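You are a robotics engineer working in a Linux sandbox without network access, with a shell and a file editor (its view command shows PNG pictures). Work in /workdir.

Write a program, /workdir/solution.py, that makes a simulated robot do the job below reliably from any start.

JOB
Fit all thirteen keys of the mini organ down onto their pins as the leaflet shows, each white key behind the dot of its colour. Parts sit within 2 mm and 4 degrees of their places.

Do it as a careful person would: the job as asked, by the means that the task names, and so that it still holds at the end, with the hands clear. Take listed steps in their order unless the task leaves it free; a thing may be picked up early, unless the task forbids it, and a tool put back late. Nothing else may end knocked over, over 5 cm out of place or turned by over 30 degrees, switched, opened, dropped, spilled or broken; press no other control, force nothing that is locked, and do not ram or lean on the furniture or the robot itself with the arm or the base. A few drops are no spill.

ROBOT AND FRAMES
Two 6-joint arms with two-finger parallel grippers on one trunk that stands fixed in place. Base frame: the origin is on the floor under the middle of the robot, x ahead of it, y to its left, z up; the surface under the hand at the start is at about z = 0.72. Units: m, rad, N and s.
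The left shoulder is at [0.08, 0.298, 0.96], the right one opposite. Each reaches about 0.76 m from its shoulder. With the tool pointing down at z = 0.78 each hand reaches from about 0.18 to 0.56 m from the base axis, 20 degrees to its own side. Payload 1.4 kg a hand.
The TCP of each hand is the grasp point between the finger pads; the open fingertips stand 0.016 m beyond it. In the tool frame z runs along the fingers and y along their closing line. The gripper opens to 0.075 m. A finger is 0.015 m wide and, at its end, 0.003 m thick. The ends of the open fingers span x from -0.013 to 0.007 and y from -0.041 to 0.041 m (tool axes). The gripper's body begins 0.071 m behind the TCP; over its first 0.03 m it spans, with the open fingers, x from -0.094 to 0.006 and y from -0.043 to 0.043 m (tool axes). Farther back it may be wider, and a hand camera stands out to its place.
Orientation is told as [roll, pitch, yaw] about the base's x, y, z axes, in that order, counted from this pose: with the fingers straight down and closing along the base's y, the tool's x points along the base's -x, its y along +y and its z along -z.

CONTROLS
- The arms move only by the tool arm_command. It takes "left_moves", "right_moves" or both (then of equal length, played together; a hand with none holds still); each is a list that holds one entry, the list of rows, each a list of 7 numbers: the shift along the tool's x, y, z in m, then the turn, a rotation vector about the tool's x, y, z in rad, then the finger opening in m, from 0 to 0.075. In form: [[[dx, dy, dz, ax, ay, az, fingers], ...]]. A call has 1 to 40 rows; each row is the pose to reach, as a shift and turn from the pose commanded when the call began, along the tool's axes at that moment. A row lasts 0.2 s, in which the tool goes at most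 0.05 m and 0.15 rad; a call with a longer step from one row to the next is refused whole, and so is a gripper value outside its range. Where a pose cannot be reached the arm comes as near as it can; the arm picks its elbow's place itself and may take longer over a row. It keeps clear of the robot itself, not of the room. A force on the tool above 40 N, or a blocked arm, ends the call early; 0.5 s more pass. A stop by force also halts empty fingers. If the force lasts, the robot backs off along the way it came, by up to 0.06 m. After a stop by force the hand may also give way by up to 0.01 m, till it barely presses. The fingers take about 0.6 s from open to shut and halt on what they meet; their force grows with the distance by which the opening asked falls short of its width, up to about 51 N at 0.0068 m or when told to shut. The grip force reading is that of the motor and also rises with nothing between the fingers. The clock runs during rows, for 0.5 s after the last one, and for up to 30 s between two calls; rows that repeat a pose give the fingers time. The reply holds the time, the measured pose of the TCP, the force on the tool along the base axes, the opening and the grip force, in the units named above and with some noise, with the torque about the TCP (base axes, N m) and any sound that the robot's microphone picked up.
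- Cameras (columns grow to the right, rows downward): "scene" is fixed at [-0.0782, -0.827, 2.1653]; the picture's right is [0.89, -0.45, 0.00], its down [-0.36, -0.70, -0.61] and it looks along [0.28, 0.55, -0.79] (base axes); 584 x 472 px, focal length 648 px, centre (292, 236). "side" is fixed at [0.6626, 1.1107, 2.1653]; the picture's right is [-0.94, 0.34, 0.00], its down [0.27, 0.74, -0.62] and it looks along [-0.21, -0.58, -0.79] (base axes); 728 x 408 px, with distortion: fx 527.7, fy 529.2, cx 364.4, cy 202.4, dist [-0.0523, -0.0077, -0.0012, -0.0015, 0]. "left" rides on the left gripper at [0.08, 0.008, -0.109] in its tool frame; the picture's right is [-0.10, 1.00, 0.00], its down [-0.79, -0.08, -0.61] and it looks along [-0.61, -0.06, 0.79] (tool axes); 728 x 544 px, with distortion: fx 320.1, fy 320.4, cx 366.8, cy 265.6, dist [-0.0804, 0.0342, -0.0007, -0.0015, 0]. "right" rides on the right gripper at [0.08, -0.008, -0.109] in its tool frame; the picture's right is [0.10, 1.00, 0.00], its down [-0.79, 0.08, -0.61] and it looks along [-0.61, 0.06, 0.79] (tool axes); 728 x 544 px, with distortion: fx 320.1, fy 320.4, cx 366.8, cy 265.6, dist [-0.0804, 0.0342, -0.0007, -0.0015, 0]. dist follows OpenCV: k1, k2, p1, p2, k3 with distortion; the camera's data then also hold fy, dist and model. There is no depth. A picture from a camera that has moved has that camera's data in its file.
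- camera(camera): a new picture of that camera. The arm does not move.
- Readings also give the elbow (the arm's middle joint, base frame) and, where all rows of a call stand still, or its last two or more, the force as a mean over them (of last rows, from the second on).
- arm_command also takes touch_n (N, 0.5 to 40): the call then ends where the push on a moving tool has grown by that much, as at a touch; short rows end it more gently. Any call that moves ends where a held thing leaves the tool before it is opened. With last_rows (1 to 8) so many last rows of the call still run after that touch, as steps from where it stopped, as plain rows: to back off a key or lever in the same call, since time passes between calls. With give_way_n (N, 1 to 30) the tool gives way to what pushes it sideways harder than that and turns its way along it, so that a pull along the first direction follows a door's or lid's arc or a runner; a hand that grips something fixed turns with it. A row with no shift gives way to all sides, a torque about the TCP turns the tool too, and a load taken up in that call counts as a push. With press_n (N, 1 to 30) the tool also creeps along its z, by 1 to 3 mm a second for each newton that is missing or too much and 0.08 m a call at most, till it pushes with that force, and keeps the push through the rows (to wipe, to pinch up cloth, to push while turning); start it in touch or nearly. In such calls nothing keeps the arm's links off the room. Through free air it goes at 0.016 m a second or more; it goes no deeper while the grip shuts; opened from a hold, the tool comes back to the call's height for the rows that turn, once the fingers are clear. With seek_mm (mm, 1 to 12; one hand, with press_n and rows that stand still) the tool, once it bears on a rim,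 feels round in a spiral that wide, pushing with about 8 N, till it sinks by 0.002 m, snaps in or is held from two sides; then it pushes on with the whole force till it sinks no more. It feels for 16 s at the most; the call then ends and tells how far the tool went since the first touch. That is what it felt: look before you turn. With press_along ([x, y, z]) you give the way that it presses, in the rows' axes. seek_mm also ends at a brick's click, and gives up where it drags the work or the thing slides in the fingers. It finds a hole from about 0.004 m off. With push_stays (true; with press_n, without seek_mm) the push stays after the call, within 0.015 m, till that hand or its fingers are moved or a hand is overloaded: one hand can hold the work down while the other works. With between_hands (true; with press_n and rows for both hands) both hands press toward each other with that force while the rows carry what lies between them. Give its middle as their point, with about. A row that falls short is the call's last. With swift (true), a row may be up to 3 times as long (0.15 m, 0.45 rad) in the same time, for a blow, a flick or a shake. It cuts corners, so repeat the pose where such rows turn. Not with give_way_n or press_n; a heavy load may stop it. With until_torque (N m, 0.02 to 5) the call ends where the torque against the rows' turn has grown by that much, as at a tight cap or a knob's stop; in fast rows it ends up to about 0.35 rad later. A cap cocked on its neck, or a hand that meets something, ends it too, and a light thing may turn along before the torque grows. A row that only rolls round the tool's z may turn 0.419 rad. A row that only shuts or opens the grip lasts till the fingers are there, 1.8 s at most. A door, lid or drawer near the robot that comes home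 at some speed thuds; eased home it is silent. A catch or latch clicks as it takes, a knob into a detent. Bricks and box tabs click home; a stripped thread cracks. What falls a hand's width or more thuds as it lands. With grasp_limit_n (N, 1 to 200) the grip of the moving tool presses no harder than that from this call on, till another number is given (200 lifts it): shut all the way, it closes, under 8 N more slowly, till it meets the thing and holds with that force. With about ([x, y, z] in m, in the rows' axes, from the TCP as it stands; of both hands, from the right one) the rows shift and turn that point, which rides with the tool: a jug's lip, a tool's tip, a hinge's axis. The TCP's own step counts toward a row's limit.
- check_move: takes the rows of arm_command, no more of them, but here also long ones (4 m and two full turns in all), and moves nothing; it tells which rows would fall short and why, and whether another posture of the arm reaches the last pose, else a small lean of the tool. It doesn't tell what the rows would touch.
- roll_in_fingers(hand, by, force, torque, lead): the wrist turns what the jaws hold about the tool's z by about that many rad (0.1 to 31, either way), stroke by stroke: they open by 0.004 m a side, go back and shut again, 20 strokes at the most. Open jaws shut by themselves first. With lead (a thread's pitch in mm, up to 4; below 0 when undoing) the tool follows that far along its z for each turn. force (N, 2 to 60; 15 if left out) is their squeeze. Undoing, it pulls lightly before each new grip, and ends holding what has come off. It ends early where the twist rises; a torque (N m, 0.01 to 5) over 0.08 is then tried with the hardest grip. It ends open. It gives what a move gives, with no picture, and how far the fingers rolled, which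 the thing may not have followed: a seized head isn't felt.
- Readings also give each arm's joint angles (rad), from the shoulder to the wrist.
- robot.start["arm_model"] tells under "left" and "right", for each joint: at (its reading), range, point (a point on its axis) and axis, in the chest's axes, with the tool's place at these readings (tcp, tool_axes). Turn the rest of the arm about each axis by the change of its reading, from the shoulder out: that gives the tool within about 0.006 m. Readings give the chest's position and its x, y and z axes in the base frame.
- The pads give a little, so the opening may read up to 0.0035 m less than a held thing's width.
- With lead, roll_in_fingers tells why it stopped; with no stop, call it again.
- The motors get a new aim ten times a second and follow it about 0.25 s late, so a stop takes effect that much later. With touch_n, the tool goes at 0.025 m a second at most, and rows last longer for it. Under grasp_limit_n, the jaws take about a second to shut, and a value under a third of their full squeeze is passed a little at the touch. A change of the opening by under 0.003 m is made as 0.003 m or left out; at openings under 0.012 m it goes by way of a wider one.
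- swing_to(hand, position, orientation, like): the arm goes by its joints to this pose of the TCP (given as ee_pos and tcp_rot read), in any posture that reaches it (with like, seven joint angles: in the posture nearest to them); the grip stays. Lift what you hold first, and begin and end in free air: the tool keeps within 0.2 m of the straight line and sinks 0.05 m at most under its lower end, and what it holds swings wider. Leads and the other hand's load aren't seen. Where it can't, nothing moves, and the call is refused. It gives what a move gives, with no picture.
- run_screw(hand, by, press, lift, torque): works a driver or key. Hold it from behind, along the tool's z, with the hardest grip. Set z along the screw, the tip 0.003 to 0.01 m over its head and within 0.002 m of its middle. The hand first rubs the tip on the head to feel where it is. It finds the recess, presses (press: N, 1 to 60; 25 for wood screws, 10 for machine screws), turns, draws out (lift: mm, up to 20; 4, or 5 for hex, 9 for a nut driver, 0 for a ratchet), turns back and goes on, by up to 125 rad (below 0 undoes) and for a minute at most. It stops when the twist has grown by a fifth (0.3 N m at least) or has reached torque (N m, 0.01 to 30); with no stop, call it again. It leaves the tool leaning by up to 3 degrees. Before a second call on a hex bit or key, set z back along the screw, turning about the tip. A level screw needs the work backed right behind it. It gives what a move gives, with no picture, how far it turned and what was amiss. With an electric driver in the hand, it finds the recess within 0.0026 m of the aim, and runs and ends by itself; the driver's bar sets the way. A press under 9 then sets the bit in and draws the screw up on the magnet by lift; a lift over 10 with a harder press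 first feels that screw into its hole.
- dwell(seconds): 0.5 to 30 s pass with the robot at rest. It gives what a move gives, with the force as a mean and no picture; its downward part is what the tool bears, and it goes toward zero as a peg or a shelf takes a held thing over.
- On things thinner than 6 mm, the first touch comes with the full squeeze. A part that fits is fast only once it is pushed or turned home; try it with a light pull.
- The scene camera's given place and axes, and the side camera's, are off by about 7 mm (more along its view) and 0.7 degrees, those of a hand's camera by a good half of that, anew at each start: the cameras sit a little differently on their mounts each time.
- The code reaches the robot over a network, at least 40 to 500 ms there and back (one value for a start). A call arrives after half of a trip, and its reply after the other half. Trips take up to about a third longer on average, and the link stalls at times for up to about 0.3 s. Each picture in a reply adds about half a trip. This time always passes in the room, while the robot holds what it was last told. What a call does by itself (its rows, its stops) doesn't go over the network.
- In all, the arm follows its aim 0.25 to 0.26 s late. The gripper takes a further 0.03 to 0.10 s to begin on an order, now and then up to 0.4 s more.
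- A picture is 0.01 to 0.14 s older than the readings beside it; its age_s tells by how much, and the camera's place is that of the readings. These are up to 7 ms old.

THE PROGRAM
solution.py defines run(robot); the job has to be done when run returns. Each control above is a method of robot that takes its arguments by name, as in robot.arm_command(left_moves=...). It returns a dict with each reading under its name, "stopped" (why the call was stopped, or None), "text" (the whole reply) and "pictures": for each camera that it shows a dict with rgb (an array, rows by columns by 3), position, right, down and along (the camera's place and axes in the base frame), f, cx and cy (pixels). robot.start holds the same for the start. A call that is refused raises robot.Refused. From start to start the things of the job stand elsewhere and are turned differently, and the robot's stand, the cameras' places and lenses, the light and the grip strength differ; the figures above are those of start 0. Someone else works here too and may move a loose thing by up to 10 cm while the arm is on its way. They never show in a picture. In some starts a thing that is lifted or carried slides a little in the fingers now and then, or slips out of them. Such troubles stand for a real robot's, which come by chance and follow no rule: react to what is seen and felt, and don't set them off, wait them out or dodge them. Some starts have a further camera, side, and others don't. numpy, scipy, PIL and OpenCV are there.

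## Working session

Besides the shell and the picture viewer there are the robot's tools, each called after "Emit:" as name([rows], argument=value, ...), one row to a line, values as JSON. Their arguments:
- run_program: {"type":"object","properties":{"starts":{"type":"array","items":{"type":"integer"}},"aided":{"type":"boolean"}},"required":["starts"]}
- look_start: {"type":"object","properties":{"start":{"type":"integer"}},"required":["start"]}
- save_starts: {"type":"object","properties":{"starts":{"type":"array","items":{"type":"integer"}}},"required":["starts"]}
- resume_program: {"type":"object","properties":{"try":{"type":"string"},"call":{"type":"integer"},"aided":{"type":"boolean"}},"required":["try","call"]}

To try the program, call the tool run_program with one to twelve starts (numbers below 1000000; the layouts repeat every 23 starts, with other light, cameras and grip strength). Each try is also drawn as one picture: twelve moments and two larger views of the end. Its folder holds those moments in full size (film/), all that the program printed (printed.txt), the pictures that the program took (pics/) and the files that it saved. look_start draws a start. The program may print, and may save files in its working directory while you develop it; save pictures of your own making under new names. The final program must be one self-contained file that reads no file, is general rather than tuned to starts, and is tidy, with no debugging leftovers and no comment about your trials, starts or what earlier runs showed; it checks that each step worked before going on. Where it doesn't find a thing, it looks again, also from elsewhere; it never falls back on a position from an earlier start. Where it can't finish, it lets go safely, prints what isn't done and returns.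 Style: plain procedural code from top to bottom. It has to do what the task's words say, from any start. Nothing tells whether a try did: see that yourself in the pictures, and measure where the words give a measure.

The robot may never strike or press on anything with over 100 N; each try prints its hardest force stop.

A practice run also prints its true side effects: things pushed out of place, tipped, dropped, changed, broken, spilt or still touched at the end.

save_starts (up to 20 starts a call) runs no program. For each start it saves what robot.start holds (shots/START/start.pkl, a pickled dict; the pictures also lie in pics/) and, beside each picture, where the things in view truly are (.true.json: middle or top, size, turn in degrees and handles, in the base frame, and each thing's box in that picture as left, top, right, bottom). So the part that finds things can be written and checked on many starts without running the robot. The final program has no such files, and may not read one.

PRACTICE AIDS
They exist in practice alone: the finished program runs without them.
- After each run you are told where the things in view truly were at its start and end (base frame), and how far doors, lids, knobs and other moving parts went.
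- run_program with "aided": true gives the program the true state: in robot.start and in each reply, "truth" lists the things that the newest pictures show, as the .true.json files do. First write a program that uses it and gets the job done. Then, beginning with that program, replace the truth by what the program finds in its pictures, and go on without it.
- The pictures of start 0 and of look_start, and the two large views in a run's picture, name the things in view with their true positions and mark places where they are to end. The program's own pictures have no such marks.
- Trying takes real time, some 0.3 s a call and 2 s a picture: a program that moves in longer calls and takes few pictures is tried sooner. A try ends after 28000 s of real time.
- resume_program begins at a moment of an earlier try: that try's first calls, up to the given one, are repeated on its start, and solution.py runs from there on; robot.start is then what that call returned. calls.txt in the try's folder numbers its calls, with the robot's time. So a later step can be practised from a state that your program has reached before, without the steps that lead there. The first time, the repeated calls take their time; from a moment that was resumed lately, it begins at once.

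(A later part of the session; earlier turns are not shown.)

```bash
cd /workdir && ls && cat mk.sh && wc -l src/*.py devhook.py && cat src/a_base.py src/b_shapes.py
```

```text
bundle.pkl
devhook.py
dsets.py
dv.py
e1.py
e2.py
e3.py
e4.py
exp1.py
exp2.py
exp3.py
exp4.py
exp5.py
exp6.py
geo.py
k0.py
kin.py
lib0.py
lib1.py
mk.sh
old_f_work.py
pics
poses.pkl
runs
shots
solution.py
src
start0
summ.py
t1.out
t1.py
t10.py
t11.py
t12.py
t13.py
t14.out
t14.py
t15.py
t16.py
t17.py
t18.py
t19.py
t2.py
t20.py
t21.py
t22.py
t3.py
t4.py
t5.py
t6.py
t7.py
t8.py
t9.py
v
vis.py
vw.py
#!/bin/bash
# ./mk.sh [rundir call]  -> dev build, optionally resuming from a saved state
cd /workdir; cat src/[a-z]_*.py devhook.py > solution.py
[ -n "$1" ] && echo "RESUME=('$1',$2)" >> solution.py
python3 -m pyflakes solution.py 2>/dev/null | grep -v -e redefinition -e 'imported but' ; python3 -c "import ast;ast.parse(open('solution.py').read())"
  270 src/a_base.py
  105 src/b_shapes.py
  178 src/c_vision.py
  134 src/d_calib.py
  199 src/e_survey.py
   88 src/f_plan.py
  175 src/g_work.py
   34 src/z_run.py
   59 devhook.py
 1242 total
"""Fit the thirteen keys of the mini organ onto their pins.

The hand cameras do all the measuring: edge models of the frame and the keys are fitted to their
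pictures. The frame also serves to calibrate each arm. Each key is then taken by the top of its
sides, brought over its pins under the eye of the camera, lowered, let go and pressed home.

Poses are 4 x 4 matrices in the base frame. A key's x runs from its front to its rear, the frame's
x from its row of dots to its back; both have y to the left and the origin under their middle.
"""
import cv2
import numpy as np
from scipy.optimize import least_squares
from scipy.spatial.transform import Rotation

MM = 0.001
DEG = np.pi / 180
DESK = 0.72
RANDOM = np.random.default_rng(0)


class Trouble(Exception):
    """A step did not work out."""


# ---------------------------------------------------------------- poses

def pose(rotation, position):
    T = np.eye(4)
    T[:3, :3], T[:3, 3] = rotation, position
    return T


def inverse(T):
    return pose(T[:3, :3].T, -T[:3, :3].T @ T[:3, 3])


def mapped(T, points):
    return np.asarray(points) @ T[:3, :3].T + T[:3, 3]


def turn(vector):
    return cv2.Rodrigues(np.asarray(vector, float))[0]


def twist(v):
    """Pose from a shift and a rotation vector."""
    return pose(turn(v[3:]), v[:3])


def untwist(T):
    return np.r_[T[:3, 3], Rotation.from_matrix(T[:3, :3]).as_rotvec()]


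def shift(x=0.0, y=0.0, z=0.0):
    return pose(np.eye(3), [x, y, z])


def on_desk(x, y, yaw):
    return pose(turn([0, 0, yaw]), [x, y, DESK])


def yaw_of(T):
    return np.arctan2(T[1, 0], T[0, 0])


def tilt_of(T):
    return np.arccos(min(T[2, 2], 1.0))


def tool_pose(position, pitch=0.0, yaw=0.0, roll=0.0):
    return pose(Rotation.from_euler('xyz', [roll, pitch, yaw]).as_matrix() * [-1, 1, -1], position)


def tool_angles(T):
    """Roll, pitch and yaw of a tool pose."""
    return Rotation.from_matrix(T[:3, :3] * [-1, 1, -1]).as_euler('xyz')


def spread(x, y, z, roll, pitch, yaw):
    """Uncertainty of a pose along and about its own axes, from mm and degrees."""
    return np.array([x * MM, y * MM, z * MM, roll * DEG, pitch * DEG, yaw * DEG])


def nearest_rotation(axes):
    u, _, vt = np.linalg.svd(np.array(axes, float).T)
    return u @ vt


# ---------------------------------------------------------------- arms

JOINTS = [0, 1, 3, 4, 5, 6]
ELBOW_BENT = 0.5
# How far friction keeps each motor behind its aim, and how far its gears let the arm lag behind the motor.
FRICTION = np.array([2.4, 6.0, 3.2, 3.2, 2.6, 2.6]) / 1000
BACKLASH = np.array([2.5, 0, 0, 0, 0, 0]) / 1000


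def make_hand(robot, name):
    model = robot.start['arm_model'][name]
    chest = np.array(robot.start['chest position'])
    axes = np.array(model['axis'])[JOINTS]
    hand = dict(robot=robot, name=name, side=1 if name == 'left' else -1,
                zero=np.array(model['at'])[JOINTS], limits=np.array(model['range'])[JOINTS],
                pivots=np.array(model['point'])[JOINTS] + chest,
                axes=axes / np.linalg.norm(axes, axis=1)[:, None],
                home=pose(nearest_rotation(model['tool_axes']), model['tcp'] + chest),
                error=np.zeros(18), opening=0.075, key=None, grip=None, parked=False, partner=None)
    hand['q'] = hand['zero']
    note_reading(hand, robot.start)
    hand['aim'], hand['slack'] = hand['motors'], np.zeros(6)
    hand['mount'] = inverse(chain_pose(hand, hand['motors'])[0]) @ given_camera_pose(robot.start['pictures'][name])
    hand['tip'] = inverse(hand['mount']) @ shift(5 * MM, 0, 16 * MM)
    return hand


def given_camera_pose(picture):
    return pose(nearest_rotation([picture['right'], picture['down'], picture['along']]), picture['position'])


def chain_pose(hand, q):
    """Tool pose at these joint angles, and its Jacobian."""
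    T, axes, pivots = np.eye(4), [], []
    for axis, pivot, angle in zip(hand['axes'], hand['pivots'], q - hand['zero']):
        axes.append(T[:3, :3] @ axis)
        pivots.append(mapped(T, pivot))
        R = turn(axis * angle)
        T = T @ pose(R, pivot - R @ pivot)
    T = T @ hand['home']
    return T, np.vstack([np.cross(axes, T[:3, 3] - pivots).T, np.transpose(axes)])


def solve_joints(hand, goal, q, margin):
    """Joint angles that come nearest to a tool pose, and how far they miss it."""
    weight = np.array([1, 1, 1, 0.2, 0.2, 0.2])
    for _ in range(30):
        T, J = chain_pose(hand, q)
        miss = weight * np.r_[goal[:3, 3] - T[:3, 3], untwist(goal @ inverse(T))[3:]]
        if np.linalg.norm(miss) < 1e-5:
            break
        J = J * weight[:, None]
        step = np.linalg.solve(J.T @ J + 1e-5 * np.eye(6), J.T @ miss)
        q = np.clip(q + step * min(1, 0.5 / np.abs(step).max()),
                    hand['limits'][:, 0] + margin, hand['limits'][:, 1] - margin)
    return q, np.linalg.norm(miss)


def note_tool_pose(hand, T, guess):
    """Keep the angles of the motors, and those of the joints that they drive."""
    hand['motors'] = solve_joints(hand, T, guess, -0.1)[0]
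    hand['q'] = np.clip(hand['q'], hand['motors'] - BACKLASH, hand['motors'] + BACKLASH)


def note_reading(hand, reply):
    name = hand['name']
    roll, pitch, yaw = reply[name + '_tcp_rot']
    note_tool_pose(hand, tool_pose(reply[name + '_ee_pos'], pitch, yaw, roll), np.array(reply[name + '_joint angles'])[JOINTS])
    hand['gap'] = reply[name + '_finger_gap']


def camera_pose(hand, q, error):
    """Where the camera truly is, given the errors of the arm's base, joints and camera mount."""
    return twist(error[:6]) @ chain_pose(hand, q + error[6:12])[0] @ hand['mount'] @ twist(error[12:])


def tip_pose(hand):
    """True pose of the fingertips: tool axes, at the corner of the pads that faces the camera."""
    return camera_pose(hand, hand['q'], hand['error']) @ hand['tip']


def joints_for(hand, goal, margin=0.0):
    """Joint readings that bring the fingertips to a pose, or None if it is out of reach."""
    error = hand['error']
    tool = inverse(twist(error[:6])) @ goal @ inverse(hand['mount'] @ twist(error[12:]) @ hand['tip'])
    q, miss = solve_joints(hand, tool, hand['zero'], -0.1)
    q = q - error[6:12]
    inside = np.all((q > hand['limits'][:, 0] + margin) & (q < hand['limits'][:, 1] - margin))
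    return q if miss < 1e-4 and inside and q[2] > ELBOW_BENT + margin else None


def reachable(hand, goal):
    return joints_for(hand, goal, margin=0.08) is not None


def within_reach(hand, goal):
    """The pose, drawn toward the shoulder as far as it takes for the arm to get there."""
    inward = (hand['pivots'][0] - goal[:3, 3]) * [1, 1, 0]
    for share in np.arange(0, 0.4, 0.015):
        if joints_for(hand, shift(*share * inward) @ goal, margin=0.02) is not None:
            return shift(*share * inward) @ goal
    return goal


def send(hand, rows):
    try:
        reply = hand['robot'].arm_command(**{hand['name'] + '_moves': [rows]})
    except hand['robot'].Refused as refusal:
        raise Trouble(f'the {hand["name"]} arm refused a move: {refusal}')
    note_reading(hand, reply)
    if reply['stopped']:
        hand['aim'], hand['slack'] = hand['motors'], np.zeros(6)
        raise Trouble(f'the {hand["name"]} arm was stopped: {reply["stopped"]}')


def straight_line(start, end, step):
    way, angles = end[:3, 3] - start[:3, 3], tool_angles(end) - tool_angles(start)
    count = int(np.clip(max(np.linalg.norm(way) / step, np.abs(angles).sum() / 0.11) + 1, 1, 36))
    poses = []
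    for share in np.arange(1, count + 1) / count:
        roll, pitch, yaw = tool_angles(start) + share * angles
        poses.append(tool_pose(start[:3, 3] + share * way, pitch, yaw, roll))
    return poses


def move(hand, *goals, step=0.035, opening=None, touching=False):
    """Take the fingertips through poses along straight lines, by so much a row.

    Each joint is aimed ahead by its friction and backlash. Unless the hand may be touching something,
    where it ends up corrects what its aim is taken to be."""
    path = [chain_pose(hand, hand['q'])[0]]
    for goal in goals:
        q = joints_for(hand, goal)
        if q is None:
            raise Trouble(f'the {hand["name"]} arm cannot reach {np.round(goal[:3, 3], 3)}')
        path += straight_line(path[-1], chain_pose(hand, q)[0], step)
    if opening is not None:
        hand['opening'] = opening
    origin, rows = inverse(chain_pose(hand, hand['aim'])[0]), []
    q, slack, expected = hand['q'], hand['slack'], hand['motors']
    for T in path[1:]:
        q, before = solve_joints(hand, T, q, 0.02)[0], q
        slack = np.clip(slack + 2000 * (q - before), -1, 1)
        aim = q + slack * (FRICTION + BACKLASH)
        expected = np.clip(expected, aim - FRICTION, aim + FRICTION)
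        rows.append([*map(float, untwist(origin @ chain_pose(hand, aim)[0])), float(hand['opening'])])
    send(hand, rows)
    log('      move', (tip_pose(hand)[:3, 3] - goals[-1][:3, 3]) * 1e3, 'inno', (hand['motors'] - expected) * 1e3, 'slack', slack, 'T' if touching else '')
    hand['aim'], hand['slack'] = aim + (0 if touching else 0.4) * (hand['motors'] - expected), slack


def set_fingers(hand, opening):
    hand['opening'] = opening
    send(hand, [[0.0] * 6 + [float(opening)]] * 3)


def raise_to(hand, height):
    """Straight up, if the fingertips are lower than this over the desk."""
    for _ in range(3):
        tip = tip_pose(hand)
        rise = DESK + height - tip[2, 3]
        if rise < 8 * MM:
            return
        move(hand, within_reach(hand, shift(z=rise) @ tip), step=0.02)


def travel(hand, goal, height=0.07, opening=None):
    """Up to a safe height over the desk, across, and down to the goal."""
    if not hand['partner']['parked']:
        park(hand['partner'])
    hand['parked'] = False
    raise_to(hand, height)
    rise = max(0.0, DESK + height - goal[2, 3])
    move(hand, within_reach(hand, shift(z=rise) @ goal), opening=opening)
    if rise > 0:
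        move(hand, goal, step=0.015)


def park(hand):
    raise_to(hand, 0.12)
    move(hand, tool_pose([0.27, hand['side'] * 0.38, 0.97]))
    hand['parked'] = True


# ---------------------------------------------------------------- shapes, in mm

DOTS = [('red', (220, 55, 45)), ('orange', (255, 120, 40)), ('yellow', (250, 215, 45)), ('green', (65, 190, 55)),
        ('blue', (50, 90, 235)), ('purple', (145, 60, 200)), ('pink', (250, 120, 175)), ('black', (45, 45, 42))]
RAIL_COLOUR = (90, 60, 45)
KEY_PITCH = 23.5
SHARP_PLACES = [73.1, 44.4, 2.6, -23.5, -49.6]
SLOT = 14.5
FELT_TOP = 16.0
PIN_TOP = 31.0

# How much more log red, green and blue there is inside an edge than outside. ANY is any change.
WHITE = (0, 0.3, 0.7)
DARK = (-0.7, -0.3, 0)
GREY = (-1, 0.5, 0.5)
FELT = (1, -1, 0)
BOARD = (-0.6, 1.5, -0.6)
ANY = (0, 0, 0)
UP = (0, 0, 1)


def edge(a, b, out, face, colour, count, trim=1.5):
    """Points along a straight edge: place, tangent, way out, normal of the face and colour step."""
    a, b = np.array(a, float), np.array(b, float)
    length = np.linalg.norm(b - a)
    along = (b - a) / length
    points = a + np.linspace(trim, length - trim, count)[:, None] * along
    return np.c_[points * MM, np.tile(np.r_[along, out, face, colour], (count, 1))]


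def ring(centre, radius, colour, count):
    a = np.arange(count) * 2 * np.pi / count
    out = np.c_[np.cos(a), np.sin(a), 0 * a]
    return np.c_[(centre + radius * out) * MM, np.cross(UP, out), out, np.tile(np.r_[UP, colour], (count, 1))]


def box(x0, x1, y0, y1, z1):
    return np.array([[x0, y0, 0], [x1, y1, z1]]) * MM


def white_key(index):
    y = (3.5 - index) * KEY_PITCH
    end, neck, half, top = 67.5, -19.5, 11.25, 21.0
    left = min([half] + [s - SLOT / 2 - y for s in SHARP_PLACES if s > y])
    right = max([-half] + [s + SLOT / 2 - y for s in SHARP_PLACES if s < y])
    edges = [ring([-51.4, 0, top], 7.75, ANY, 16),
             edge((-end, half, top), (-end, -half, top), (-1, 0, 0), UP, WHITE, 4),
             edge((-end, half, 0), (-end, -half, 0), (0, 0, -1), (-1, 0, 0), WHITE, 6),
             edge((end, left, top), (end, right, top), (1, 0, 0), UP, WHITE, 6)]
    for s, tail in ((1, left), (-1, right)):
        edges += [edge((-end, s * half, top), (neck, s * half, top), (0, s, 0), UP, WHITE, 14),
                  edge((neck, tail, top), (end, tail, top), (0, s, 0), UP, WHITE, 24)]
        if abs(tail) < half:
            edges.append(edge((neck, tail, top), (neck, s * half, top), (1, 0, 0), UP, WHITE, 3, trim=1))
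    return dict(name=DOTS[index][0] + '-dot key', sharp=False, edges=np.vstack(edges),
                boxes=[box(-end, neck, -half, half, top), box(neck, end, right, left, top)],
                length=2 * end * MM, height=top * MM, grips=np.array([-11, -45]) * MM, grip_depth=5.5 * MM,
                pins=np.array([[-45.5, 0, 0], [55.5, 0, 0]]) * MM, seat=shift(-16.2 * MM, y * MM, FELT_TOP * MM),
                index=index, pose=None, score=0.0, last_place=None, seated=False)


def sharp_key():
    end, half, body, brow, crown, top = 42.5, 6.25, 21.1, -36.6, 5.25, 32.2
    slope = (-1, 0, 0.55)
    edges = [edge((end, crown, top), (end, -crown, top), (1, 0, 0), UP, ANY, 5),
             edge((brow, crown, top), (brow, -crown, top), (-1, 0, 0), UP, ANY, 5),
             edge((-end, half, body), (-end, -half, body), (-1, 0, -1), slope, ANY, 5)]
    for s in (1, -1):
        edges += [edge((brow, s * crown, top), (end, s * crown, top), (0, s, 0), UP, GREY, 22),
                  edge((brow, s * crown, top), (-end, s * half, body), (0, s, 0), slope, ANY, 4),
                  edge((-end, s * half, 0), (end, s * half, 0), (0, 0, -1), (0, s, 0), DARK, 16),
                  edge((s * end, half, 0), (s * end, -half, 0), (0, 0, -1), (s, 0, 0), DARK, 4),
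                  edge((end, s * half, 0), (end, s * half, body), (1, 0, 0), (0, s, 0), DARK, 6),
                  edge((end, s * crown, top), (end, s * half, body), (1, 0, 0), (0, s, 0.1), DARK, 3),
                  edge((-end, s * half, 0), (-end, s * half, body), (-1, 0, 0), (0, s, 0), DARK, 6)]
    return dict(name='sharp key', sharp=True, edges=np.vstack(edges),
                boxes=[box(-end, end, -half, half, body), box(brow, end, -crown, crown, top)],
                length=2 * end * MM, height=top * MM, grips=np.array([-4, -28]) * MM, grip_depth=8 * MM,
                pins=np.array([[-22.5, 0, 0], [30.5, 0, 0]]) * MM, seat=None,
                pose=None, score=0.0, last_place=None, seated=False)


def key_frame():
    board, rail, wall = 12.4, 22.4, 94.4

    def across(x, z, out, colour):
        return edge((x, -88, z), (x, 88, z), (out, 0, 0), UP, colour, 30)

    edges = [across(x, FELT_TOP, 1, FELT) for x in (-49.8, -3.7)]
    edges += [across(x, board, -1, (0.4, -1.0, 0)) for x in (-74.1, -24.2, 27.8)]
    edges += [across(49.5, FELT_TOP, 1, (1, -0.3, -0.3)), across(-86.4, rail, 1, (0.3, -1.0, 0))]
    for index, (_, colour) in enumerate(DOTS):
        step = np.log(colour) - np.log(RAIL_COLOUR)
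        step -= 0.6 * step.mean()
        edges.append(ring([-94.5, (3.5 - index) * KEY_PITCH, rail], 6.5, step / np.linalg.norm(step), 12))
    for s in (1, -1):
        edges += [edge((a, s * wall, board), (b, s * wall, board), (0, s, 0), (0, -s, 0), BOARD, 6)
                  for a, b in ((-43, -25), (5, 27))]
        edges += [edge((a, s * wall, FELT_TOP), (b, s * wall, FELT_TOP), (0, s, 0), (0, -s, 0), FELT, 6)
                  for a, b in ((-74, -50), (-24, -4))]
    return dict(name='key frame', edges=np.vstack(edges), pose=None,
                boxes=[box(-103, 103, 95, 109, 33), box(-103, 103, -109, -95, 33),
                       box(-102, -87, -95, 95, rail), box(53, 103, -95, 95, 32)])
```

```bash
cd /workdir && cat src/c_vision.py src/d_calib.py
```

```text
# ---------------------------------------------------------------- fitting shapes to pictures

FINGER_HULLS = [np.array(hull) * MM for hull in (
    [(1, -0.5, 1), (1, 4, 1), (-14, -0.5, 1), (2, -0.5, -25), (2, 6.5, -25), (-28, -0.5, -25)],
    [(2, -0.5, -25), (2, 6.5, -25), (-28, -0.5, -25), (3, -0.5, -85), (3, 23, -70), (3, 26, -85), (-60, -0.5, -75)])]
GRIPPER_BODY = np.array([(x, y, z) for x in (5, -40) for y in (-52, 52) for z in (-80, -110)]) * MM


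def look(hand):
    """A new picture from the hand's camera."""
    picture = hand['robot'].camera(camera=hand['name'])['pictures'][hand['name']]
    note_tool_pose(hand, given_camera_pose(picture) @ inverse(hand['mount']), hand['motors'])
    return make_view(hand, picture)


def make_view(hand, picture):
    view = dict(q=hand['q'], pose=camera_pose(hand, hand['q'], hand['error']),
                image=cv2.GaussianBlur(picture['rgb'].astype(np.float32), (0, 0), 0.7),
                lens=np.array([[picture['f'], 0, picture['cx'] - 0.5],
                               [0, picture.get('fy', picture['f']), picture['cy'] - 0.5], [0, 0, 1]]),
                distortion=np.array(picture.get('dist', [0] * 5), float))
    clear = np.zeros(view['image'].shape[:2], np.uint8)
    clear[5:-5, 5:-5] = 1
    fingers = [(hull + [0, hand['gap'] / 2, 0]) * [1, s, 1] for hull in FINGER_HULLS for s in (1, -1)]
    for part in fingers + [GRIPPER_BODY]:
        corners = project(view, mapped(hand['tip'], part)).astype(np.int32)
        cv2.fillConvexPoly(clear, cv2.convexHull(corners), 0)
    view['clear'] = clear
    return view


def project(view, points):
    """Pixels of points given in the camera's frame."""
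    depth = np.maximum(points[..., 2], 1e-3)
    x, y = np.clip(points[..., 0] / depth, -3, 3), np.clip(points[..., 1] / depth, -3, 3)
    k1, k2, p1, p2, k3 = map(float, view['distortion'])
    (fx, _, cx), (_, fy, cy) = view['lens'][:2].tolist()
    r = np.minimum(x * x + y * y, 3.0)
    scale = 1 + r * (k1 + r * (k2 + r * k3))
    return np.stack([fx * (x * scale + 2 * p1 * x * y + p2 * (r + 2 * x * x)) + cx,
                     fy * (y * scale + p1 * (r + 2 * y * y) + 2 * p2 * x * y) + cy], -1)


def rays(view, pixels):
    flat = cv2.undistortPoints(np.array(pixels, float).reshape(-1, 1, 2), view['lens'], view['distortion'])
    out = np.c_[flat[:, 0], np.ones(len(flat))]
    return out / np.linalg.norm(out, axis=1)[:, None]


def sample(image, pixels):
    """Image values at pixels, which come as rows by columns by 2; zero outside the picture."""
    return cv2.remap(image, pixels.astype(np.float32), None, cv2.INTER_LINEAR)


def in_picture(view, points):
    """Which points, given in the camera's frame, the picture shows free of the gripper."""
    u, v = np.clip(project(view, points).round(), 0, np.array(view['clear'].shape[::-1]) - 1).astype(int).T
    return (points[:, 2] > 0.02) & (view['clear'][v, u] > 0)


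def placed_edges(edges, T):
    directions = edges[:, 3:12].reshape(-1, 3) @ T[:3, :3].T
    return np.c_[mapped(T, edges[:, :3]), directions.reshape(-1, 9), edges[:, 12:]]


def visible(view, edges, T, solids):
    """Which edge points face the camera and are hidden neither by the gripper nor by a solid."""
    local = placed_edges(edges, inverse(view['pose']) @ T)
    points = local[:, :3]
    distance = np.linalg.norm(points, axis=1)
    seen = in_picture(view, points) & ((local[:, 9:12] * points).sum(1) < -0.05 * distance)
    for place, corners in solids:
        to_solid = inverse(place) @ view['pose']
        ray = points @ to_solid[:3, :3].T + 1e-9
        a, b = (corners - to_solid[:3, 3])[:, None] / ray
        enter, leave = np.minimum(a, b).max(1), np.maximum(a, b).min(1)
        seen &= ~((enter < leave) & (leave > 0) & (enter < 1 - 3 * MM / distance))
    return seen


def colour_step(step, colours):
    """Size of a step in log colour, of the kind that each edge expects."""
    return np.where(np.any(colours, axis=-1), (step * colours).sum(-1), 0.6 * np.linalg.norm(step, axis=-1))


def find_edges(view, pixels, normals, colours, reach):
    """The picture's edge near each model point: its offset in pixels, its strength and its glare."""
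    k = np.arange(-reach - 3, reach + 4)
    line = pixels[:, None] + k[:, None] * normals[:, None]
    aside = 1.2 * normals[:, None, ::-1] * [1, -1]
    profile = sum(sample(view['image'], line + s * aside) for s in (-1, 0, 1)) / 3
    logs = np.log(profile + 6)
    step = colour_step(logs[:, :-2] - logs[:, 2:], colours[:, None])
    inner = step[:, 2:-2]
    merit = np.sqrt(np.maximum(inner, 0)) * (inner >= step[:, 1:-3]) * (inner >= step[:, 3:-1])
    merit *= np.exp(-0.5 * (k[3:-3] / reach) ** 2)
    best, rows = merit.argmax(1) + 3, np.arange(len(pixels))
    window = profile[rows[:, None], best[:, None] + np.arange(-3, 4)]
    rise = window[:, 1] - window[:, 5]
    slope = np.maximum(((window[:, :-1] - window[:, 1:]) * rise[:, None]).sum(2), 0) ** 2
    offset = k[best] + slope @ (np.arange(6) - 2.5) / (slope.sum(1) + 1e-9)
    glare = ((window[:, 0] / 255) ** 4 - (window[:, 6] / 255) ** 4).mean(1)
    return offset, np.where(merit.max(1) > 0, step[rows, best - 1], 0), glare


def fit(view, edges, expected, leeway, solids=(), start=None, reaches=(5, 3, 2, 2)):
    """Pose that best lays the edges on the picture, with a pull toward the expected pose.

    Also tells what share of the visible edge points found an edge, how many those are, and how
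    firmly the picture fixes the pose."""
    T = expected if start is None else start
    for reach in reaches:
        used = edges[visible(view, edges, T, solids)]
        if len(used) < 12:
            return dict(pose=T, support=0.0, count=0, firmness=np.zeros((6, 6)))
        to_camera = inverse(view['pose']) @ T
        pixels = project(view, mapped(to_camera, used[:, :3]))
        flow = np.stack([project(view, mapped(to_camera, used[:, :3] + d)) - pixels for d in np.eye(3) * 1e-6], 2) / 1e-6
        normals = np.einsum('nij,nj->ni', flow, used[:, 3:6])[:, ::-1] * [1, -1]
        normals *= np.sign(np.einsum('ni,nij,nj->n', normals, flow, used[:, 6:9]))[:, None]
        normals /= np.linalg.norm(normals, axis=1)[:, None] + 1e-12
        offset, strength, glare = find_edges(view, pixels, normals, used[:, 12:], reach)
        gain = np.einsum('ni,nij->nj', normals, flow)
        # The seventh unknown is how far overexposed white bleeds over its edges.
        J = np.c_[gain, np.cross(used[:, :3], gain), glare]
        pull, drift = 1 / np.r_[leeway, 0.4] ** 2, np.r_[untwist(inverse(expected) @ T), -0.25]
        change = np.r_[np.zeros(6), 0.25]
        for _ in range(4):
            miss = offset - J @ change
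            weight = 2 * np.minimum(strength / 0.3, 1) * (strength > 0.08) / (1 + (miss / (0.3 * reach)) ** 2) ** 2
            firmness = (J.T * weight) @ J
            change = np.linalg.solve(firmness + np.diag(pull), (J.T * weight) @ offset - pull * drift)
        T = T @ twist(change[:6])
    found = (np.abs(offset - J @ change) < 1) & (strength > 0.08)
    return dict(pose=T, support=found.mean(), count=int(found.sum()), firmness=firmness[:6, :6])


def rate(view, edges, poses, width):
    """Rough score of many poses at once: the mean colour step across the edges, within this width."""
    poses = (inverse(view['pose']) @ poses).astype(np.float32)
    edges = edges.astype(np.float32)
    if 'logs' not in view:
        view['logs'] = np.dstack([np.log(cv2.GaussianBlur(view['image'], (0, 0), 0.8) + 6), view['clear']])
    scores = []
    for part in np.array_split(poses, len(poses) // 4000 + 1):
        back = part[:, :3, :3].transpose(0, 2, 1)
        points, out = edges[:, :3] @ back + part[:, None, :3, 3], edges[:, 6:9] @ back * np.float32(width)
        inside, outside = (sample(view['logs'], project(view, points + s * out)) for s in (-1, 1))
        seen = inside[..., 3] * outside[..., 3] * ((edges[:, 9:12] @ back * points).sum(2) < 0)
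        step = np.clip(colour_step((inside - outside)[..., :3], edges[:, 12:]), -0.3, 0.5)
        scores.append((step * seen).sum(1) / np.maximum(seen.sum(1), 0.5 * len(edges)))
    return np.concatenate(scores)


def scattered(T, leeway, count):
    """Poses strewn about a pose, itself the first."""
    changes = RANDOM.normal(size=(count, 6)) * leeway
    changes[0] = 0
    poses = np.tile(np.eye(4), (count, 1, 1))
    poses[:, :3, :3], poses[:, :3, 3] = Rotation.from_rotvec(changes[:, 3:]).as_matrix(), changes[:, :3]
    return T @ poses


def search(view, edges, expected, leeway, solids=(), tries=6):
    """Like fit, where the pose may be too far off for the nearest edges to be the right ones."""
    fits = [fit(view, edges, expected, leeway, solids)]
    used = edges[visible(view, edges, expected, solids)]
    if len(used) >= 12:
        used = used[::len(used) // 70 + 1]
        poses = scattered(expected, leeway, 800 * tries)
        for T in poses[np.argsort(-rate(view, used, poses, 4 * MM))[:tries]]:
            for share, width in ((0.4, 3 * MM), (0.15, 1.5 * MM)):
                poses = scattered(T, leeway * share, 500)
                T = poses[rate(view, used, poses, width).argmax()]
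            fits.append(fit(view, edges, expected, leeway, solids, start=T, reaches=(8, 5, 3, 2, 2)))
    return max(fits, key=lambda result: result['count'] * result['support'])


# ---------------------------------------------------------------- calibration

ERROR_SIZE = np.r_[spread(30, 30, 5, 0.3, 0.3, 4), np.full(6, 2.5 * DEG), spread(5, 5, 5, 0.6, 0.6, 0.6)]
# Distance, pitch, yaw and roll of the looks at the frame, for the left hand.
CALIBRATION_LOOKS = [(0.20, 0.0, 0.0, 0.0), (0.11, 0.2, 0.0, 0.0), (0.12, -0.1, -0.8, 0.0), (0.22, -0.1, -0.5, -0.5),
                     (0.12, -0.2, 0.6, -0.3), (0.12, -0.55, 0.0, 0.0), (0.18, -0.5, 0.3, -0.6), (0.09, 0.0, 0.0, 0.0)]


def viewpoint(hand, target, distance, pitch=0.0, yaw=0.0, roll=0.0):
    """A pose from which the fingers point at a place, leaning as much more as the reach calls for."""
    for lean in np.arange(pitch, -1.0, -0.1):
        goal = tool_pose(target, lean, yaw, roll) @ shift(z=-distance)
        if reachable(hand, goal):
            return goal
    return None


def fingertip_pixel(darker, guess):
    """End of the finger that points upward near a pixel."""
    u, v = int(guess[0]) - 40, int(guess[1]) - 40
    patch = darker[v:v + 100, u:u + 80]
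    count, labels, stats, _ = cv2.connectedComponentsWithStats((patch > 0.45).astype(np.uint8))
    if count < 2:
        return None
    finger = 1 + stats[1:, cv2.CC_STAT_AREA].argmax()
    row = v + stats[finger, cv2.CC_STAT_TOP]
    column = u + int(np.nonzero(labels[row - v] == finger)[0].mean())
    end = darker[row - 3:row + 6, column - 9:column + 10]
    end = np.where(end > 0.15, end, 0)
    return column + end[3:7].sum(0) @ np.arange(-9, 10) / end[3:7].sum(), row + 5.5 - end.max(1).sum() / end.max()


def find_fingertips(hand):
    """Place the fingertips in the camera's frame, by what opening them hides of a bright background."""
    nominal = hand['tip']
    for pitch, yaw in ((-1.1, 0.0), (-1.1, -0.4), (-1.1, 0.4), (-0.7, 0.0), (-1.4, 0.0)):
        travel(hand, tool_pose([0.42, hand['side'] * 0.25, 1.15], pitch, yaw), opening=0.0)
        set_fingers(hand, 0.0)
        shut = look(hand)['image'].mean(2)
        set_fingers(hand, 0.075)
        view = look(hand)
        darker = np.clip(1 - view['image'].mean(2) / np.maximum(shut, 1), 0, 1)
        half = nominal[:3, 1] * (hand['gap'] / 2 + 1.65 * MM)
        pixels = [fingertip_pixel(darker, project(view, nominal[:3, 3] + s * half)) for s in (1, -1)]
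        if None in pixels:
            continue
        across = [np.eye(3) - np.outer(ray, ray) for ray in rays(view, pixels)]
        middle, miss = np.linalg.lstsq(np.vstack(across), np.r_[-across[0] @ half, across[1] @ half], rcond=None)[:2]
        if miss.sum() < (1.2 * MM) ** 2 and np.linalg.norm(middle - nominal[:3, 3]) < 16 * MM:
            hand['tip'] = pose(nominal[:3, :3], middle) @ shift(z=1.3 * MM)
            return
    raise Trouble(f'the {hand["name"]} camera does not show its fingertips')


def desk_poses(xs, ys, yaws):
    x, y, yaw = (a.ravel() for a in np.meshgrid(xs, ys, yaws, indexing='ij'))
    poses = np.tile(np.eye(4), (len(x), 1, 1))
    poses[:, 0, 0] = poses[:, 1, 1] = np.cos(yaw)
    poses[:, 1, 0], poses[:, 0, 1] = np.sin(yaw), -np.sin(yaw)
    poses[:, 0, 3], poses[:, 1, 3], poses[:, 2, 3] = x, y, DESK
    return poses


def peaks(poses, scores, apart, count):
    """The best poses that lie at least so far apart."""
    chosen, scores = [], scores.copy()
    while len(chosen) < count and scores.max(initial=0) > 0:
        chosen.append(poses[scores.argmax()])
        scores[np.linalg.norm(poses[:, :3, 3] - chosen[-1][:3, 3], axis=1) < apart] = 0
    return chosen


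def levelled(T):
    return on_desk(T[0, 3], T[1, 3], yaw_of(T))


def is_frame(result):
    return result['support'] > 0.6 and result['count'] > 140


def discover_frame(hand, frame):
    """Look over the desk until the frame shows; gives the view and the fit."""
    for x, y, pitch in ((0.36, 0.12, -0.2), (0.42, 0.0, -0.4), (0.28, 0.05, 0.0), (0.40, 0.28, -0.2)):
        travel(hand, tool_pose([x, hand['side'] * y, 0.95], pitch), opening=0.0)
        view = look(hand)
        poses = desk_poses(np.arange(0.3, 0.75, 0.006), np.arange(-0.3, 0.35, 0.012), np.arange(-32, 33, 8) * DEG)
        starts = peaks(poses, rate(view, frame['edges'][::4], poses, 6 * MM), 0.03, 6)
        fits = [search(view, frame['edges'], T, spread(12, 18, 10, 3, 3, 3), tries=10) for T in starts]
        best = max(fits, key=lambda result: result['count'] * result['support'], default=None)
        if best and is_frame(best):
            return view, best
    raise Trouble(f'the {hand["name"]} camera does not find the key frame')


def note_sight(hand, frame, sights, view, result):
    """Add one sight of the frame and work out the arm's errors anew from all of them."""
    noise = np.linalg.inv(result['firmness'] + np.eye(6)) + np.diag(spread(0.6, 0.6, 0.6, 0.15, 0.15, 0.15) ** 2)
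    sights.append((view['q'], inverse(result['pose']) @ view['pose'], np.linalg.cholesky(np.linalg.inv(noise)).T))

    def misfit(scaled):
        rows = [weight @ untwist(seen @ inverse(camera_pose(hand, q, scaled * ERROR_SIZE)) @ frame['pose'])
                for q, seen, weight in sights]
        return np.r_[np.ravel(rows), scaled]

    hand['error'] = least_squares(misfit, hand['error'] / ERROR_SIZE, loss='soft_l1', f_scale=2).x * ERROR_SIZE


def calibrate(hand, frame):
    """Look at the frame from several sides to learn how the arm's readings differ from the truth."""
    find_fingertips(hand)
    view, result = discover_frame(hand, frame)
    first = frame['pose'] is None
    if first:
        frame['pose'] = levelled(result['pose'])
    sights = []
    note_sight(hand, frame, sights, view, result)
    for distance, pitch, yaw, roll in CALIBRATION_LOOKS:
        target = mapped(frame['pose'], [-0.03, 0, 0.02])
        goal = viewpoint(hand, target, distance, pitch, yaw * hand['side'], roll * hand['side'])
        if goal is None:
            continue
        travel(hand, goal, height=0.1)
        view = look(hand)
        result = search(view, frame['edges'], frame['pose'], spread(8, 8, 6, 2, 2, 2), tries=12)
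        if is_frame(result):
            note_sight(hand, frame, sights, view, result)
    if len(sights) < 4:
        raise Trouble(f'the {hand["name"]} camera saw too little of the key frame')
    if first:
        centred = levelled(inverse(twist(hand['error'][:6])) @ frame['pose'])
        hand['error'][:6] = untwist(centred @ inverse(frame['pose']) @ twist(hand['error'][:6]))
        frame['pose'] = centred
```

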